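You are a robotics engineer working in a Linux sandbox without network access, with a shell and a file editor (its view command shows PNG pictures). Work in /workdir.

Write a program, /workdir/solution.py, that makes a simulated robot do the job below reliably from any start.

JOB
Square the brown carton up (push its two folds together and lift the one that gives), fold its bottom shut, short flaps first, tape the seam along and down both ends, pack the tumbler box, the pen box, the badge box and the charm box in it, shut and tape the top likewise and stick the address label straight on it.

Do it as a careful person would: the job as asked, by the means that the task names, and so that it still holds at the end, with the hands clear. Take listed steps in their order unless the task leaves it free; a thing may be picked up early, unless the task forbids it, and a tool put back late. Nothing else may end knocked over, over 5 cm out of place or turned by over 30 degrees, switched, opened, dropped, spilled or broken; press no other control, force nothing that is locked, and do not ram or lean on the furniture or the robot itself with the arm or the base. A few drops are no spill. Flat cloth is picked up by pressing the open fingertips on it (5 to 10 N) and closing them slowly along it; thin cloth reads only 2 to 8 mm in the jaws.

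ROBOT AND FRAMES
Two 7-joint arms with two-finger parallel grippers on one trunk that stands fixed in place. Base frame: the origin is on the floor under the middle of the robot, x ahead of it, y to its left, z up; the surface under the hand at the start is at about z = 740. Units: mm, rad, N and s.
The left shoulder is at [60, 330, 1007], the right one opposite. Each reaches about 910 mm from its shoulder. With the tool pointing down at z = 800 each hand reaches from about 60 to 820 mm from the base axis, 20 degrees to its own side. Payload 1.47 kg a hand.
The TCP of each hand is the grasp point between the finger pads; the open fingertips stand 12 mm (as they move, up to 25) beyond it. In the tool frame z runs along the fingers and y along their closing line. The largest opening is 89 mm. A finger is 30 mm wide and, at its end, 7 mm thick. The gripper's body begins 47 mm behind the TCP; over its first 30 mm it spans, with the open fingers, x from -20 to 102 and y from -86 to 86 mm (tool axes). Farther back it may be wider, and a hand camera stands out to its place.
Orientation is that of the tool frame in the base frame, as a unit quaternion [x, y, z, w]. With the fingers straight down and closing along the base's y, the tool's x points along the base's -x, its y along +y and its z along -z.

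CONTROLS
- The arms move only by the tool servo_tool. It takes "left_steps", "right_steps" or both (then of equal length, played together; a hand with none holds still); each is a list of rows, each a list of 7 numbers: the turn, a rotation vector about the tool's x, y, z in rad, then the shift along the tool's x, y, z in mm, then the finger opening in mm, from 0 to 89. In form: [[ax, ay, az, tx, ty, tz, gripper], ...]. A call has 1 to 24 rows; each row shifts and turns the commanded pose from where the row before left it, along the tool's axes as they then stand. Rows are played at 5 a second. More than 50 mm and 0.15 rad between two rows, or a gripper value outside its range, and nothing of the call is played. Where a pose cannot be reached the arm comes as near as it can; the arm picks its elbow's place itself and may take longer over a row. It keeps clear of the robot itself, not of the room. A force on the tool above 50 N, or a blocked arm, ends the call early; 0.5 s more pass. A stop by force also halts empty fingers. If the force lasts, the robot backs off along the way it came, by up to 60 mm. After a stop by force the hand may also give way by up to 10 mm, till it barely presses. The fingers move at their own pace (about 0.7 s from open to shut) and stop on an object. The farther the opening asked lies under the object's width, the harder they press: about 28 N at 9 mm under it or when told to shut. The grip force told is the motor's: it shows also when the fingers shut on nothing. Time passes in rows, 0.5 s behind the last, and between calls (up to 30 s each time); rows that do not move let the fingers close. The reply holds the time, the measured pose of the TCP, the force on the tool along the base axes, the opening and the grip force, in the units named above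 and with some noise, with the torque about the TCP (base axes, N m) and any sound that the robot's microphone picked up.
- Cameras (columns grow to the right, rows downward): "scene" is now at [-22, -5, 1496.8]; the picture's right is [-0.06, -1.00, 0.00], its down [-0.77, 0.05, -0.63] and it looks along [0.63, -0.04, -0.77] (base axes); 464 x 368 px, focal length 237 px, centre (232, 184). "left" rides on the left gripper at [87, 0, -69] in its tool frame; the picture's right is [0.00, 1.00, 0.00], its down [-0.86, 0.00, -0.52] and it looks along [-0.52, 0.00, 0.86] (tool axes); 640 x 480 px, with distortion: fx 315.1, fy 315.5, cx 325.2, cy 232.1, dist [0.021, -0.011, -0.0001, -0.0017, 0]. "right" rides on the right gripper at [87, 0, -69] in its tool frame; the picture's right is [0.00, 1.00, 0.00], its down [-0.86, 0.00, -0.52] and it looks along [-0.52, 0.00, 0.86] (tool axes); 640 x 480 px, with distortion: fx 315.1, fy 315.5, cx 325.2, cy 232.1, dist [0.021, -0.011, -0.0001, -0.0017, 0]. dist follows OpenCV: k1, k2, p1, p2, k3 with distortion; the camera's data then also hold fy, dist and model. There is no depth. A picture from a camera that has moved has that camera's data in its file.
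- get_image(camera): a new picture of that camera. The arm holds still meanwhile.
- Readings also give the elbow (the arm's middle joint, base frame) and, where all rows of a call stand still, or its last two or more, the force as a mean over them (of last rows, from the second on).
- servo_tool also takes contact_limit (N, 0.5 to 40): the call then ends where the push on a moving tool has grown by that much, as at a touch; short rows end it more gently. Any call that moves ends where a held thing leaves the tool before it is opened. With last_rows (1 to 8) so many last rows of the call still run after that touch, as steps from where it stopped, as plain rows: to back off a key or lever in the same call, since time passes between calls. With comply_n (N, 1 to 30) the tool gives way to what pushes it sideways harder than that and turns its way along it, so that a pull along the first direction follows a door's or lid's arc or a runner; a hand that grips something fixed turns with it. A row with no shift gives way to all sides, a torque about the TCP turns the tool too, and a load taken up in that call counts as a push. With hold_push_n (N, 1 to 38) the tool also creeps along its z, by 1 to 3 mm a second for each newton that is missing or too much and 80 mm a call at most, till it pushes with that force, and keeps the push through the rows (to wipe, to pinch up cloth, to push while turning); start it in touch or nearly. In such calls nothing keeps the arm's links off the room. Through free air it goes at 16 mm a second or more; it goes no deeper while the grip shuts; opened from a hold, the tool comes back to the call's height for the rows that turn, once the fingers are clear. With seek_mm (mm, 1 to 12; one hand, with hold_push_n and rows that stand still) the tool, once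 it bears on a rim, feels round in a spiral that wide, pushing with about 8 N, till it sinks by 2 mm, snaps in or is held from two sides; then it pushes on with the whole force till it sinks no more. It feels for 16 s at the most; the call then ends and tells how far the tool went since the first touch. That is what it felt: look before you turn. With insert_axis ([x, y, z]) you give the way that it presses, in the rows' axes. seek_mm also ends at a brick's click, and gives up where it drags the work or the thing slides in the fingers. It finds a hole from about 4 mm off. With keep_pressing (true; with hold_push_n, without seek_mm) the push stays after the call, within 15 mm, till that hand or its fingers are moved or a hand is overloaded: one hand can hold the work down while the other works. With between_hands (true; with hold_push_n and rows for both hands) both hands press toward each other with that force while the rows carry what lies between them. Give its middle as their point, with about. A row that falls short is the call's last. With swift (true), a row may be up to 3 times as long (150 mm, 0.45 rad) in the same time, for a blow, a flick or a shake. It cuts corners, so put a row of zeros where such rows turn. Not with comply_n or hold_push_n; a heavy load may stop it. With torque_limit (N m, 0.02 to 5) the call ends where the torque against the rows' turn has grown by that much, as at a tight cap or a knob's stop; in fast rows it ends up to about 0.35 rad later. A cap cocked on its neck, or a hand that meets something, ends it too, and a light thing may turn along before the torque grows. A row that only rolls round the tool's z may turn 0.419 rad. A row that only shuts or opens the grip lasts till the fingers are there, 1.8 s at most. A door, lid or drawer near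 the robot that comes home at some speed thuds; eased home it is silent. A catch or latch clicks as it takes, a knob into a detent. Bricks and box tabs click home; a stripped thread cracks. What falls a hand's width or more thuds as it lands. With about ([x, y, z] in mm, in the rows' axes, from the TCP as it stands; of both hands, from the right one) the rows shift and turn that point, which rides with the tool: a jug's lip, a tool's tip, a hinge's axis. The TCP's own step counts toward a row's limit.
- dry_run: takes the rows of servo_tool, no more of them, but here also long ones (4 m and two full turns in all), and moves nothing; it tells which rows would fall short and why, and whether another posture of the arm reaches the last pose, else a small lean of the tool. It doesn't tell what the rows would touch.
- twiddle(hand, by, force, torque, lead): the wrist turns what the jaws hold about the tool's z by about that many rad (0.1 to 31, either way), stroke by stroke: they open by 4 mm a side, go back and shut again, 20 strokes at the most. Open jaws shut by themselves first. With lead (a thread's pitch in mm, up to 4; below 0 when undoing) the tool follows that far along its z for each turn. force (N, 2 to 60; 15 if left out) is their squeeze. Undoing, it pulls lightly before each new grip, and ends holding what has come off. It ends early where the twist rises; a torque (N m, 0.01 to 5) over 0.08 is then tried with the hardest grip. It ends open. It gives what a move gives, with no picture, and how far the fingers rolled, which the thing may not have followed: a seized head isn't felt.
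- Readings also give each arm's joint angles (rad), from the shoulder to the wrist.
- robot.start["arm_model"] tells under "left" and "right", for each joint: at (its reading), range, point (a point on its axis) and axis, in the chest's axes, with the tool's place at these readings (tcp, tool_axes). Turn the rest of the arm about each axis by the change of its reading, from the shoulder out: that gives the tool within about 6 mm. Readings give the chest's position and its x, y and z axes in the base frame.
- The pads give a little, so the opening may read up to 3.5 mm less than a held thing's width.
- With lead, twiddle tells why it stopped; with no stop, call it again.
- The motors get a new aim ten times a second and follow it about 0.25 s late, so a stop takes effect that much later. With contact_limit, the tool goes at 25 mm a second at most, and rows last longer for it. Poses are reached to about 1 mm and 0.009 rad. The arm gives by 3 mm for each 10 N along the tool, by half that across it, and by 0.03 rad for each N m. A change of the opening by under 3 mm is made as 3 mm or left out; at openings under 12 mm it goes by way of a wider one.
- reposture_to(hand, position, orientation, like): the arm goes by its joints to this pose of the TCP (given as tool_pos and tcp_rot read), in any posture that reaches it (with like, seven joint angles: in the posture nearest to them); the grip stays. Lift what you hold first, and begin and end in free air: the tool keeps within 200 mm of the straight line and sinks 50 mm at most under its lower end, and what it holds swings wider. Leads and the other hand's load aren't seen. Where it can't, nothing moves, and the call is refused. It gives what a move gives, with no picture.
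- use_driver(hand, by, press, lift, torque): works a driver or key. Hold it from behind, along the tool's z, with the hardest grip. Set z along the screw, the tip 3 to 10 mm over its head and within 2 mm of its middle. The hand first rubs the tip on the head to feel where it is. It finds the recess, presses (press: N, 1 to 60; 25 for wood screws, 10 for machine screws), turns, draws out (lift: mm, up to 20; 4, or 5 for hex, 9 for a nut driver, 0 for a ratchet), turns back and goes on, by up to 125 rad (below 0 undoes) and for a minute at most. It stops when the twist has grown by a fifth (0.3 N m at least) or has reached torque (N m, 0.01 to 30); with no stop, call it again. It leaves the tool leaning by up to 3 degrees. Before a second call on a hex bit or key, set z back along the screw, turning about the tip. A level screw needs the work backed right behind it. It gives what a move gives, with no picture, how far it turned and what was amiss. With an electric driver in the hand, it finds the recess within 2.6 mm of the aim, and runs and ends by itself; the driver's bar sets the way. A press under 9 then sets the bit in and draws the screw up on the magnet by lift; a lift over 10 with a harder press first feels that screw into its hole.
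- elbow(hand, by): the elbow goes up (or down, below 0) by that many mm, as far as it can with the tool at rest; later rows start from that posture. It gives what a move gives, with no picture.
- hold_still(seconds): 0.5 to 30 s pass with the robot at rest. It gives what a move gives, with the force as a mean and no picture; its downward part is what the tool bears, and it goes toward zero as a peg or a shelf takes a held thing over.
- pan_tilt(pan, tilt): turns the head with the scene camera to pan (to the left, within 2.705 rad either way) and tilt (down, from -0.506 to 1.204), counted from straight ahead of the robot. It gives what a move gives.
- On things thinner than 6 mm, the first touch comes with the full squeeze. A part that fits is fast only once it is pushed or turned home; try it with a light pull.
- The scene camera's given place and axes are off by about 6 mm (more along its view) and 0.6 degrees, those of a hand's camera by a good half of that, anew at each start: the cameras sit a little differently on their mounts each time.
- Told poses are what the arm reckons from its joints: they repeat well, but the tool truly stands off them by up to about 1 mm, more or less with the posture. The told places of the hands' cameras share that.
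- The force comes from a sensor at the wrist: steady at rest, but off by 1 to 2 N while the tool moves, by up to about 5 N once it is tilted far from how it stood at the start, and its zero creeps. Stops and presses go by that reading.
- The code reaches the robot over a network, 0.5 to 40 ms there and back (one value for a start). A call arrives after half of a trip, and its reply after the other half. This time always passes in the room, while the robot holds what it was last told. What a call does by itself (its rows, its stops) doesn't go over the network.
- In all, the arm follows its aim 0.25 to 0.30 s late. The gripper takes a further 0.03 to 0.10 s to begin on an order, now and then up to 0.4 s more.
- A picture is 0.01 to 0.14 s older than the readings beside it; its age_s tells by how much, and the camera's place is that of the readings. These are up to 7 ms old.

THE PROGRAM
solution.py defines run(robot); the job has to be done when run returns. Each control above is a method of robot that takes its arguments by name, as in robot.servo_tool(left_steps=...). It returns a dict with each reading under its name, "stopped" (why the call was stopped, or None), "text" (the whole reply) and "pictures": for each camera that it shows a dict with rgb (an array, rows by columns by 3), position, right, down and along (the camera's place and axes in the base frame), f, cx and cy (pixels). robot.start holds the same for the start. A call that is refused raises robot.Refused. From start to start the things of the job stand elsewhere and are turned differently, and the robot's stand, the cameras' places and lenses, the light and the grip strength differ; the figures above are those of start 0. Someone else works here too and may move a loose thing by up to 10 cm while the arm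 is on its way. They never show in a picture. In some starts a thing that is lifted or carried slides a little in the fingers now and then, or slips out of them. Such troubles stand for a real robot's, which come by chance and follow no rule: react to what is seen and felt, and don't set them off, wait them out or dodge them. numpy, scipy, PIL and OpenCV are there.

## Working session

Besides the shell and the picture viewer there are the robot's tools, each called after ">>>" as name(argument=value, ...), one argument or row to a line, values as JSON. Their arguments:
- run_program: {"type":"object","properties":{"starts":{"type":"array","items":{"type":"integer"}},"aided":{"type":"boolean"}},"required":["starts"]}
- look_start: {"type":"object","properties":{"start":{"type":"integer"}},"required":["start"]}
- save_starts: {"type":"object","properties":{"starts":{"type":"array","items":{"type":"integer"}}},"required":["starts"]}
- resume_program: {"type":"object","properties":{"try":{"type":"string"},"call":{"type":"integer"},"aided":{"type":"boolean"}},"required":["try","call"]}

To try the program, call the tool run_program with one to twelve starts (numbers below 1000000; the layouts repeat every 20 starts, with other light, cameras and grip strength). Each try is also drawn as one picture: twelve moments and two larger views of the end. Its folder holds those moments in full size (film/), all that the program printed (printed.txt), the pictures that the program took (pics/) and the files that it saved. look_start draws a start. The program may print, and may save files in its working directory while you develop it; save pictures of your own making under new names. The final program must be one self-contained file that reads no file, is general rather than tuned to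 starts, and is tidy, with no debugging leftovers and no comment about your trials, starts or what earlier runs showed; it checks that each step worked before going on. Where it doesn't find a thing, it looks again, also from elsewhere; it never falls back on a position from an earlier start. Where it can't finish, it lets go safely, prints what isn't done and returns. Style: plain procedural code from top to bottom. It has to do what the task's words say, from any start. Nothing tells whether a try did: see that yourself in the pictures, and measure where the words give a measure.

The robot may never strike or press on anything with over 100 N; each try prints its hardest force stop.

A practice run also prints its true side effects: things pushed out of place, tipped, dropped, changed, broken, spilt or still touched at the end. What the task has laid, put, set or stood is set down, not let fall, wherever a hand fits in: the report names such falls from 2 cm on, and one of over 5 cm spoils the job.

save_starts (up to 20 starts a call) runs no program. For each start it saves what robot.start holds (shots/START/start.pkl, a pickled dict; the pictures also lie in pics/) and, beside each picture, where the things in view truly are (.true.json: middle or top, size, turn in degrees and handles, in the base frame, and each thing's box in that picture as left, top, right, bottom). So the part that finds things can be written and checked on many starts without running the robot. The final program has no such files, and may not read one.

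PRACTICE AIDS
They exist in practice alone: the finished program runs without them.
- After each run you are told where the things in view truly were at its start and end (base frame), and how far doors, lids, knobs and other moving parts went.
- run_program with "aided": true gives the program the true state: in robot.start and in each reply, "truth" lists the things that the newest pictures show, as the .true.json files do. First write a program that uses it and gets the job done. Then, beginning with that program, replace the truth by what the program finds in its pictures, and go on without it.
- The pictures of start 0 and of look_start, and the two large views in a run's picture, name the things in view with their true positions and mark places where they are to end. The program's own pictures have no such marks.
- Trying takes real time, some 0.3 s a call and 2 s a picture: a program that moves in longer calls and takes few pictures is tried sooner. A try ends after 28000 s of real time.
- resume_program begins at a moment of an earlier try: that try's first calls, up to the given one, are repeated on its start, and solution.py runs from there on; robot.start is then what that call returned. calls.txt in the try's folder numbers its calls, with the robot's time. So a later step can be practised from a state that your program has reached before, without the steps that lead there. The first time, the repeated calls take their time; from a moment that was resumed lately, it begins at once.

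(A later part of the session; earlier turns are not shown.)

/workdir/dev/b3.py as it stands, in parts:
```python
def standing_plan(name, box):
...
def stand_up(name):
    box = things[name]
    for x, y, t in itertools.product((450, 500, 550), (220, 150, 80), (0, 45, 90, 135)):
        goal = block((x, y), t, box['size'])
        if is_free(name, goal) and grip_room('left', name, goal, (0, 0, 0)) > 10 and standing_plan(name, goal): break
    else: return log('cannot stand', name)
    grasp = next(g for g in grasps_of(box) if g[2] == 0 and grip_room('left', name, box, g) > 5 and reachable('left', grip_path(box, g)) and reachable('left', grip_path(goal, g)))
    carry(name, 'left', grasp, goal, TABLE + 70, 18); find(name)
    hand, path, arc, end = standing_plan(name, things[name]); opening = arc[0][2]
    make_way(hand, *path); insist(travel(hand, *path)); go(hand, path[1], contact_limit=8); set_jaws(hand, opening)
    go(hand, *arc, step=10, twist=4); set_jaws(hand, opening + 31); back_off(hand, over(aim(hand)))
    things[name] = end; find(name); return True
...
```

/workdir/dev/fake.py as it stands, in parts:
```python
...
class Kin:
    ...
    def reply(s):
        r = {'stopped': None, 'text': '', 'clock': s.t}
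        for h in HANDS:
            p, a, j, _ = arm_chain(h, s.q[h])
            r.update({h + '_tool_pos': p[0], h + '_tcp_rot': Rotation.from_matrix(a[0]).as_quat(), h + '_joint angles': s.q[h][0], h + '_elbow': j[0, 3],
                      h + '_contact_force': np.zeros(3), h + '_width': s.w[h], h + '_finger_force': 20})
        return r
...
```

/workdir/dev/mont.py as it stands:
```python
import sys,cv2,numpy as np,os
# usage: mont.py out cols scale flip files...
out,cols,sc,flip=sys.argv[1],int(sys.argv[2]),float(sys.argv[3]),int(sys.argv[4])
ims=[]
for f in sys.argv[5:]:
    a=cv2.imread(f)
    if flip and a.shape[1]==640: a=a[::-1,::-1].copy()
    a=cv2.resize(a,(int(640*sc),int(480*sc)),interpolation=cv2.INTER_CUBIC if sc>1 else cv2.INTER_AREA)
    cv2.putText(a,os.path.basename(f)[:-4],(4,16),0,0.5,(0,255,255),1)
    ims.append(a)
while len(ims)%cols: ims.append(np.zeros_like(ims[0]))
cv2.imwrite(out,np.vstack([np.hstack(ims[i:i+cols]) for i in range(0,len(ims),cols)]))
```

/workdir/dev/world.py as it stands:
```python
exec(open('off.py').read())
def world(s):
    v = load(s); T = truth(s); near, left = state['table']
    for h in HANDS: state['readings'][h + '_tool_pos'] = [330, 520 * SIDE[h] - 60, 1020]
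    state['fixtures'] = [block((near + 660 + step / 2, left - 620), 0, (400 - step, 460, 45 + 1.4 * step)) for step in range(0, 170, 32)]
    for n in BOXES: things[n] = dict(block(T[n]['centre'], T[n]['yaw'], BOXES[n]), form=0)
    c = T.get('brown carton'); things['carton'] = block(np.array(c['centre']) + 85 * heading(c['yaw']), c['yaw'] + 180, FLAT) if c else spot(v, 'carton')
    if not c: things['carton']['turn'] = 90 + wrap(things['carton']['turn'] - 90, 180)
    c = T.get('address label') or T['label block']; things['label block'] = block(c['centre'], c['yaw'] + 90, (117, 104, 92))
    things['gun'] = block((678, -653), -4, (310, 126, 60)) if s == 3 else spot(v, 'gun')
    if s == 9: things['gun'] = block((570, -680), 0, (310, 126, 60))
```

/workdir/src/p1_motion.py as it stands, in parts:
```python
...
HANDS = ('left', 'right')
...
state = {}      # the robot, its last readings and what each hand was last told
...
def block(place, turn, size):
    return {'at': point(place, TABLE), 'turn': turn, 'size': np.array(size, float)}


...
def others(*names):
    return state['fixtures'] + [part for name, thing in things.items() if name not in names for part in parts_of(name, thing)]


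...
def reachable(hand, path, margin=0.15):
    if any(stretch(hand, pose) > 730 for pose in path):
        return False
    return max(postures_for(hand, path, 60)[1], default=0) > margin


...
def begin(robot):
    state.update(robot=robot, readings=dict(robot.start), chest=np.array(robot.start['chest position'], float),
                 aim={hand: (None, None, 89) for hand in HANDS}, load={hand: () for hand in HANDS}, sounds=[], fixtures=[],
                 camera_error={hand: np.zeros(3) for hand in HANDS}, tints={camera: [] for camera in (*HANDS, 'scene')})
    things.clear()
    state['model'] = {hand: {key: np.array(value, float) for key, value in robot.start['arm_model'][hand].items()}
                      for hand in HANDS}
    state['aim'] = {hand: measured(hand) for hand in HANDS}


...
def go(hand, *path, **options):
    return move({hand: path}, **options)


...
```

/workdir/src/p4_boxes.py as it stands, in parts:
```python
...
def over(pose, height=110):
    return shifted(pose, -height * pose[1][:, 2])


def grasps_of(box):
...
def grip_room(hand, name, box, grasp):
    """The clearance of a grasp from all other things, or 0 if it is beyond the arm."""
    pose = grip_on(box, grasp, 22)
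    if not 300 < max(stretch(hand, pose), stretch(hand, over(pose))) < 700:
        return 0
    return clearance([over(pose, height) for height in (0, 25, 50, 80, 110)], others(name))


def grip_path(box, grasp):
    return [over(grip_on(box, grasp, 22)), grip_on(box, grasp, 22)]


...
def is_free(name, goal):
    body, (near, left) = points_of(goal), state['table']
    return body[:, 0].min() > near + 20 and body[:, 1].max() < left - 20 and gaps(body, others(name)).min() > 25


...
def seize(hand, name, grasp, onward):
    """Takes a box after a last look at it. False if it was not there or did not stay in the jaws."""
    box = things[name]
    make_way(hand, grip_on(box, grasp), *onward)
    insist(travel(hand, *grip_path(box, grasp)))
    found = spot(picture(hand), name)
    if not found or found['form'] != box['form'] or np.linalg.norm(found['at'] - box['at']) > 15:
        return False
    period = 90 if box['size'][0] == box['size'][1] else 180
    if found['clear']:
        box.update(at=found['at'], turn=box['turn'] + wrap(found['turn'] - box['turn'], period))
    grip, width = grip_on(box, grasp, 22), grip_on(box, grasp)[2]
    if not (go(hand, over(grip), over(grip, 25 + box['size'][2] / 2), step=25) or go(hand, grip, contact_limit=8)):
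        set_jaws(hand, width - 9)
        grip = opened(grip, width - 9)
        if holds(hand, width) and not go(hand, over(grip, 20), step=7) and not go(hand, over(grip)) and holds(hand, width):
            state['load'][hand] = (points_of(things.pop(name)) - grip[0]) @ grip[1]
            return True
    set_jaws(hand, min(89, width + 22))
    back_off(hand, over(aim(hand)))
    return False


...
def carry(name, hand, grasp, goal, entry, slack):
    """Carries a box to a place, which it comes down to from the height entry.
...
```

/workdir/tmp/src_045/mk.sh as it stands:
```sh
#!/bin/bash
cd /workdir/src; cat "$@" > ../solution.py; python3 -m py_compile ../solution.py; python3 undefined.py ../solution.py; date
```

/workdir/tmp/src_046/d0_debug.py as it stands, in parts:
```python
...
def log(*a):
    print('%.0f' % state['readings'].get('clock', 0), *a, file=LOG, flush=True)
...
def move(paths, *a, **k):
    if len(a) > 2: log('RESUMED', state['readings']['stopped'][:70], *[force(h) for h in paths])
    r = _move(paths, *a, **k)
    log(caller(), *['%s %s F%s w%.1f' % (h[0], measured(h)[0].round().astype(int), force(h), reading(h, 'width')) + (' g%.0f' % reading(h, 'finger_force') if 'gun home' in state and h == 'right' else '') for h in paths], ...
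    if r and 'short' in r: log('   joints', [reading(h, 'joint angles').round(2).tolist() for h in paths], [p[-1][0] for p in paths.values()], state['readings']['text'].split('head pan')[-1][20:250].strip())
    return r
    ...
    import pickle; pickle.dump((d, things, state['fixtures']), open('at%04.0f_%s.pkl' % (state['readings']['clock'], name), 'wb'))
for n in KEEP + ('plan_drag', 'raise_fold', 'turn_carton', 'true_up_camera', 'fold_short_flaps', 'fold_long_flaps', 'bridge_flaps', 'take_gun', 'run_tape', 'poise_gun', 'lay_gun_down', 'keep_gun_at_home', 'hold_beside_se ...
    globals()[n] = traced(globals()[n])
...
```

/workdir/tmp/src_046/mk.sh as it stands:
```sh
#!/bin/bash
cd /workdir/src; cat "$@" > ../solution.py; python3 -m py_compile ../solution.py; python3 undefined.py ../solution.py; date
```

```bash
cd /workdir/dev; python3 - <<'E'
s = open('b3.py').read()
i = s.index("    for x, y, t in itertools"); j = s.index("    carry(name, 'left'")
s = s[:i] + '''    grasps = [g for g in grasps_of(box) if g[2] == 0 and grip_room('left', name, box, g) > 5 and reachable('left', grip_path(box, g))]
    for x, y, t in itertools.product((400, 450, 500, 550), (220, 150, 80), (0, 45, 90, 135)):
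        goal = block((x, y), t, box['size'])
        if is_free(name, goal) and standing_plan(name, goal):
            grasp = next((g for g in grasps if grip_room('left', name, goal, g) > 8 and reachable('left', grip_path(goal, g))), None)
            if grasp: break
    else: return log('cannot stand', name)
    if OFF: return print(goal, grasp)
''' + s[j:]
open('b3.py', 'w').write('\nOFF = False' + s)
E
cat > g13.py <<'E'
exec(open('world.py').read())
exec(open('b3.py').read().split('lay_flat = ')[0]); OFF = True; log = print
for s in (0, 11, 13, 4, 9):
    world(s); state['load'] = {h: () for h in HANDS}
    print(s); stand_up('tumbler box')
E
OMP_NUM_THREADS=1 python3 g13.py
```

```text
0
{'at': array([500., 220., 740.]), 'turn': 90, 'size': array([160.,  56.,  56.])} (0, 0, 0)
11
{'at': array([400., 220., 740.]), 'turn': 45, 'size': array([160.,  56.,  56.])} (0, 0, 0)
13
{'at': array([450., 150., 740.]), 'turn': 90, 'size': array([160.,  56.,  56.])} (0, 0, 0)
4
{'at': array([400., 150., 740.]), 'turn': 90, 'size': array([160.,  56.,  56.])} (0, 0, 0)
9
cannot stand tumbler box
```

```bash
cd /workdir/src; ./mk.sh p[1-8]_*.py d0_debug.py ../dev/b3.py
```

```text
undefined Spy line 1828
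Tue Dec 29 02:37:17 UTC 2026
```

>>> run_program(
  starts=[11],
  aided=true,
)

```text
start 11: the program crashed; ended at 119 s after 59 calls; force stops 0; side effects: none; picture: runs/049_start11/film.png
truly, at the start (base frame, mm): brown carton middle [390.0, -160.0, 742.0], turned -90.0 degrees; tumbler box middle [427.0, 280.0, 768.0], turned -162.0 degrees; brown carton inside top [345.0, -160.0, 828.0], turned -90.0 degrees; pen box middle [464.0, 106.0, 752.0], turned -88.0 degrees; badge box middle [567.0, 193.0, 755.0], turned -131.0 degrees; charm box middle [281.0, 111.0, 752.0], turned 7.0 degrees; address label middle [600.0, 75.0, 830.0], turned -90.0 degrees; label block middle [600.0, 75.0, 785.0], turned -90.0 degrees; brown carton left wall middle [390.0, -125.0, 749.0], turned to 2.0 degrees (shut 90.0, open 0.0); brown carton back wall middle [390.0, -330.0, 752.0], turned to 178.0 degrees (shut 90.0, open 0.0); brown carton front top flap middle [484.0, -160.0, 742.0], turned to 0.0 degrees (shut 90.0, open 0.0); brown carton left top flap middle [480.0, -125.0, 749.0], turned to 0.0 degrees (shut 90.0, open 0.0); brown carton back top flap middle [484.0, -330.0, 752.0], turned to 0.0 degrees (shut 90.0, open 0.0); brown carton left bottom flap middle [300.0, -125.0, 749.0], turned to 0.0 degrees (shut 90.0, open 0.0); brown carton front bottom flap middle [296.0, -160.0, 742.0], turned to 0.0 degrees (shut 90.0, open 0.0); brown carton back bottom flap middle [296.0, -330.0, 752.0], turned to 0.0 degrees (shut 90.0, open 0.0)
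truly, at the end (base frame, mm): brown carton middle [390.0, -160.0, 742.0], turned -90.0 degrees; tumbler box middle [402.0, 217.0, 768.0], turned -134.0 degrees; brown carton inside top [345.0, -160.0, 828.0], turned -90.0 degrees; pen box middle [464.0, 106.0, 752.0], turned -88.0 degrees; badge box middle [567.0, 193.0, 755.0], turned -131.0 degrees; charm box middle [281.0, 111.0, 752.0], turned 7.0 degrees; address label middle [600.0, 75.0, 830.0], turned -90.0 degrees; blue tape gun middle [424.0, -591.0, 769.0], turned 10.0 degrees; label block middle [600.0, 75.0, 785.0], turned -90.0 degrees; brown carton right bottom flap middle [300.0, -365.0, 745.0], turned to -0.0 degrees (shut 90.0, open 0.0); brown carton right wall middle [390.0, -365.0, 745.0], turned to 2.0 degrees (shut 90.0, open 0.0); brown carton left wall middle [390.0, -125.0, 749.0], turned to 2.0 degrees (shut 90.0, open 0.0); brown carton left top flap middle [480.0, -125.0, 749.0], turned to 0.0 degrees (shut 90.0, open 0.0); brown carton back bottom flap middle [296.0, -330.0, 752.0], turned to 0.0 degrees (shut 90.0, open 0.0); brown carton back wall middle [390.0, -330.0, 752.0], turned to 178.0 degrees (shut 90.0, open 0.0); brown carton left bottom flap middle [300.0, -125.0, 749.0], turned to 0.0 degrees (shut 90.0, open 0.0)
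truly, parts that move: brown carton left wall turns from 90 (shut) to 0 (open) degrees: 2 at the start, 2 to 2 on the way, 2 at the end; brown carton back wall turns from 90 (shut) to 0 (open) degrees: 178 at the start, 178 to 178 on the way, 178 at the end; brown carton front top flap turns from 90 (shut) to 0 (open) degrees: 0 at the start, 0 to 0 on the way, 0 at the end; brown carton left top flap turns from 90 (shut) to 0 (open) degrees: 0 at the start, 0 to 0 on the way, 0 at the end; brown carton back top flap turns from 90 (shut) to 0 (open) degrees: 0 at the start, 0 to 0 on the way, 0 at the end; brown carton left bottom flap turns from 90 (shut) to 0 (open) degrees: 0 at the start, 0 to 0 on the way, 0 at the end; brown carton front bottom flap turns from 90 (shut) to 0 (open) degrees: 0 at the start, 0 to 0 on the way, 0 at the end; brown carton back bottom flap turns from 90 (shut) to 0 (open) degrees: 0 at the start, 0 to 0 on the way, 0 at the end
tumbler box [ 56.  56. 160.]
tumbler box [160.  56.  56.]
Traceback (most recent call last):
  File "solution.py", line 1920, in run
    if stand_up(name):
       ~~~~~~~~^^^^^^
  File "solution.py", line 1912, in stand_up
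    hand, path, arc, end = standing_plan(name, things[name]); opening = arc[0][2]
    ^^^^^^^^^^^^^^^^^^^^
TypeError: cannot unpack non-iterable NoneType object
```

```bash
cd /workdir; cat runs/049_start11/printed.txt; sed -n '/== carry/,$p' runs/049_start11/log.txt | grep -v POSTURE | cut -c1-150 | grep -i "spot\|lay_flat\|stand_up\|thud\|STOP\|cannot"
```

```text
tumbler box [ 56.  56. 160.]
tumbler box [160.  56.  56.]
Traceback (most recent call last):
  File "solution.py", line 1920, in run
    if stand_up(name):
       ~~~~~~~~^^^^^^
  File "solution.py", line 1912, in stand_up
    hand, path, arc, end = standing_plan(name, things[name]); opening = arc[0][2]
    ^^^^^^^^^^^^^^^^^^^^
TypeError: cannot unpack non-iterable NoneType object
35 SPOT v06 tumbler box [429.1 277.5] 197.5 form 0 clear true [427.0, 280.0, 768.0] -162.0
52 lower<carry l [400 220 786] F[-0.3 -0.3  0.9] w54.1  STOP stopped in row 10 (left hand): the force on the tool changed by as much as was asked; the
57 SPOT v07 tumbler box [399.6 215.5] 45.3 form 0 clear true [399.0, 219.0, 768.0] -135.0
60 travel<stand_up l [294 108 862] F[-1.2 -0.4 -1.1] w77.5  
65 stand_up<run l [348 163 784] F[-1.4 -0.3 -1.4] w77.5  
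67 set_jaws<stand_up l [348 164 784] F[-1.8 -0.2 -1.4] w54.1  
74 stand_up<run l [488 306 897] F[-0.5  2.1  9.2] w54.1  
76 set_jaws<stand_up l [488 306 897] F[ 0.8 -0.1  0.6] w77.5  
78 back_off<stand_up l [542 360 971] F[ 0.6 -0.3  0.3] w77.5  
81 SPOT v08 tumbler box [478.9 294. ] 45.7 form 1 clear true [479.0, 298.0, 820.0] -44.0
81 == lay_flat tumbler box
84 travel<lay_flat l [545 362 972] F[ 0.7 -0.2  0.6] w78.0  
89 lay_flat<run l [491 306 894] F[0.5 0.2 0.4] w78.0  
91 set_jaws<lay_flat l [490 306 893] F[0.9 0.5 0.9] w53.6  
98 lay_flat<run l [352 164 784] F[-1.1  0.1 -3. ] w53.6  
99 set_jaws<lay_flat l [352 164 784] F[-1.1 -0.2 -1.2] w78.0  
101 back_off<lay_flat l [299 108 863] F[-1.1  0.1 -1.4] w78.0  
103 SPOT v09 tumbler box [403.8 213.3] 46.7 form 0 clear true [402.0, 217.0, 768.0] -134.0
108 SPOT v10 pen box [467.5 107.6] 92.3 form 0 clear true [464.0, 106.0, 752.0] -88.0
112 seize<carry l [468  99 782] F[-1.3  0.3 -0.4] w53.6  STOP stopped in row 1 (left hand): the force on the tool changed by as much as was asked; the
119 SPOT v11 pen box [464.3 103.5] 92.9 form 0 clear true [464.0, 106.0, 752.0] -88.0
```

```bash
cd /workdir; sed -n '/SPOT v09/,$p' runs/049_start11/log.txt | cut -c1-330 | head -14; ls runs/049_start11 runs/049_start11/film; tail -8 runs/049_start11/calls.txt | cut -c1-200
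```

```text
103 SPOT v09 tumbler box [403.8 213.3] 46.7 form 0 clear true [402.0, 217.0, 768.0] -134.0
103 == carry pen box left (0, -15, 0) 810 18
103 == seize left pen box (0, -15, 0)
108 travel<seize l [468  68 878] F[-0.8 -0.3 -0.6] w54.1  
108 SPOT v10 pen box [467.5 107.6] 92.3 form 0 clear true [464.0, 106.0, 752.0] -88.0
110 seize<carry l [468  92 808] F[-0.6 -0.2 -1.1] w54.1  
112 seize<carry l [468  99 782] F[-1.3  0.3 -0.4] w53.6  STOP stopped in row 1 (left hand): the force on the tool changed by as much as was asked; the commanded pose now li
113 set_jaws<seize l [468  99 782] F[-1.5  0.  -1. ] w53.6  
115 back_off<seize l [469  71 889] F[-0.6  0.  -0.7] w54.1  
115    -> seize False
119 travel<look l [423 132 996] F[-0.7  0.2 -0.1] w88.7  
119 SPOT v11 pen box [464.3 103.5] 92.9 form 0 clear true [464.0, 106.0, 752.0] -88.0
runs/049_start11:
at0030_survey.pkl
at0032_choose_work_place.pkl
calls.txt
film
film.png
log.txt
pics
printed.txt
solution.py
v01.json
v01.png
v02.json
v02.png
v03.json
v03.png
v04.json
v04.png
v05.json
v05.png
v06.json
v06.png
v07.json
v07.png
v08.json
v08.png
v09.json
v09.png
v10.json
v10.png
v11.json
v11.png

runs/049_start11/film:
00_0s.png
01_8s.png
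02_20s.png
03_27s.png
04_39s.png
05_51s.png
06_65s.png
07_78s.png
08_89s.png
09_96s.png
10_110s.png
11_119s.png
52 108.0 s dry_run
53 108.1 s get_image
54 110.1 s servo_tool
55 112.0 s servo_tool
56 112.8 s servo_tool
57 114.9 s servo_tool
58 118.9 s servo_tool
59 118.9 s get_image
```

```bash
cd /workdir; python3 dev/mont.py tmp/m.png 3 1 0 runs/049_start11/film/10_110s.png runs/049_start11/v10.png runs/049_start11/v11.png; python3 -c "
import cv2; print(cv2.imread('tmp/m.png').shape)"
```

```text
(480, 1920, 3)
```

View /workdir/tmp/m.png

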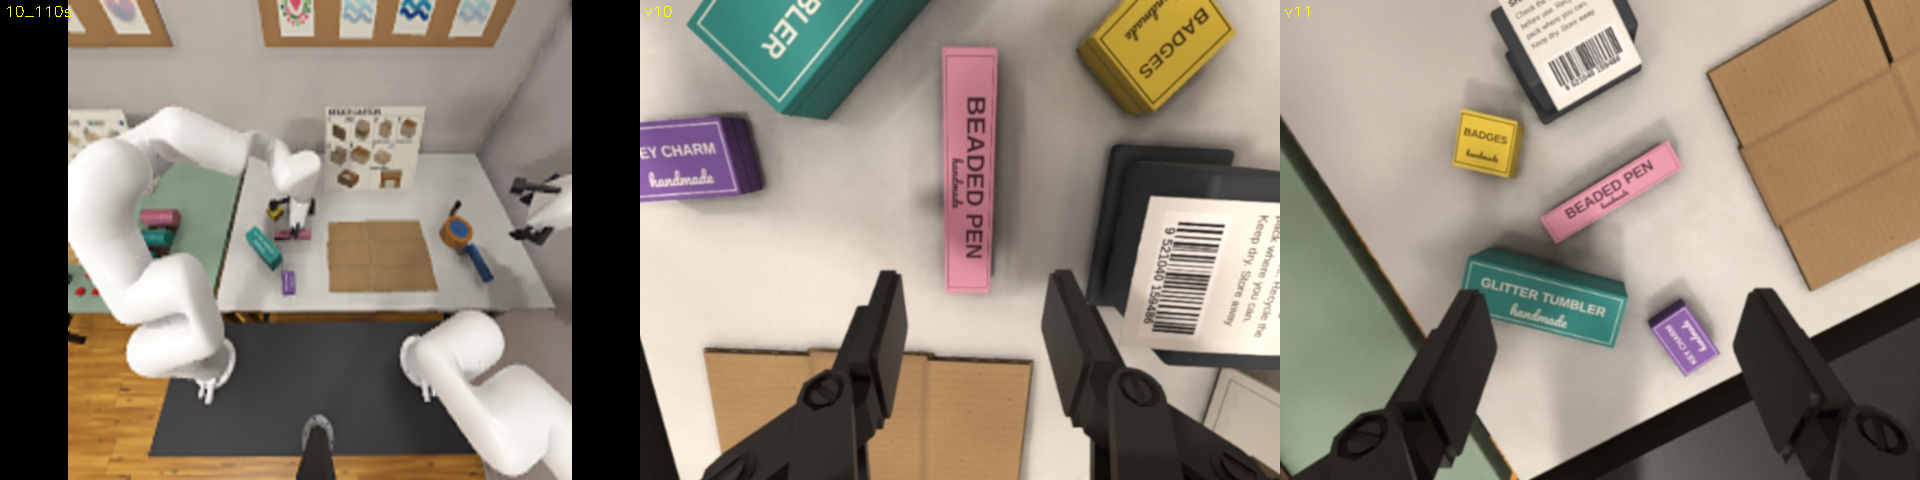

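```bash
cd /workdir/src; python3 - <<'E'
def sub(f, a, b):
    s = open(f).read(); assert s.count(a) == 1, (f, a, s.count(a)); open(f, 'w').write(s.replace(a, b))
sub('p4_boxes.py', '''    """The clearance of a grasp from all other things, or 0 if it is beyond the arm."""''',
 '''    """The clearance of a grasp from all other things, less a margin for each touch at this box; 0 if it is beyond the arm."""''')
sub('p4_boxes.py', "for height in (0, 25, 50, 80, 110)], others(name))", "for height in (0, 25, 50, 80, 110)], others(name)) - 4 * state['touches'].count(name)")
sub('p4_boxes.py', '''    if not (go(hand, over(grip), over(grip, 25 + box['size'][2] / 2), step=25) or go(hand, grip, contact_limit=8)):
        set_jaws''', '''    if go(hand, over(grip), over(grip, 25 + box['size'][2] / 2), step=25) or go(hand, grip, contact_limit=8):
        state['touches'].append(name)
    else:
        set_jaws''')
sub('p1_motion.py', "sounds=[], fixtures=[],", "sounds=[], fixtures=[], touches=[],")
E
grep -n "sounds" p*.py; ./mk.sh p[1-8]_*.py; cd ../dev; ./all.sh | sed 's/P[lr] //g'
```

```text
p1_motion.py:264:                 aim={hand: (None, None, 89) for hand in HANDS}, load={hand: () for hand in HANDS}, sounds=[], fixtures=[], touches=[],
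p1_motion.py:294:        state['sounds'].append(reply['text'].partition('heard')[2])
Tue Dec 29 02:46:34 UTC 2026
0: r:bad l:tum r:tum r:pen r:bad r:cha OK
1: drag l:pen l:tum r:tum r:pen r:bad r:cha OK
2: l:tum r:tum l:pen r:pen r:bad r:cha r:cha OK
3: drag l:pen l:pen l:tum r:tum r:pen r:bad r:cha r:cha OK
4: r:tum l:pen r:pen l:bad r:bad r:cha OK
5: drag l:tum r:tum r:pen r:bad l:cha r:cha OK
6: l:pen [travel<fold_long_flaps<persist: right fell short] l:tum r:tum r:pen r:bad l:cha r:cha [take_posture<take_label<stick_label: left fell short] OK
7: l:tum r:tum r:pen r:bad r:cha OK
8: l:pen l:tum r:tum r:pen r:bad r:cha [take_posture<take_label<stick_label: left fell short] OK
9: r:tum r:pen r:bad l:cha r:cha OK
10: l:pen l:tum r:tum r:pen r:bad r:cha [cp<cp<travel: left fell short] OK
11: l:tum r:tum r:pen l:bad r:bad r:cha OK
12: r:cha l:tum r:tum r:pen r:bad r:cha [take_posture<take_label<stick_label: left fell short] [cp<cp<travel: left fell short] OK
13: l:tum r:pen r:tum r:pen r:bad r:cha OK
14: drag l:pen [cp<cp<travel: right fell short] l:tum r:tum r:pen r:bad l:cha r:cha OK
15: drag r:pen l:tum r:tum r:pen r:bad r:cha OK
16: l:bad l:tum r:tum r:pen r:bad r:cha r:cha OK
17: [cp<cp<travel: left fell short] r:tum r:pen r:bad l:cha r:cha OK
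18: drag l:pen l:tum r:tum l:pen r:pen l:bad r:bad r:cha OK
19: [cp<cp<travel: right fell short] l:tum r:tum l:pen r:pen r:bad l:cha r:cha OK
```

```bash
cd /workdir/src; python3 - <<'E'
def sub(f, a, b):
    s = open(f).read(); assert s.count(a) == 1, (f, a, s.count(a)); open(f, 'w').write(s.replace(a, b))
sub('p1_motion.py', " sounds=[], fixtures=[], touches=[],", " fixtures=[], touches=[],")
sub('p1_motion.py', "        state['sounds'].append(reply['text'].partition('heard')[2])\n", "")
sub('d0_debug.py', "state['sounds'][-1].strip()", "state['readings'].get('text', '').partition('heard')[2].strip()")
sub('d0_debug.py', "'move_aside', 'carry',", "'move_aside', 'lay_flat', 'make_room_for', 'carry',")
E
./mk.sh p[1-8]_*.py d0_debug.py; rm -rf ../tmp/src_050; cp -r . ../tmp/src_050
```

```text
undefined Spy line 1829
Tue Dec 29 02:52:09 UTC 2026
```

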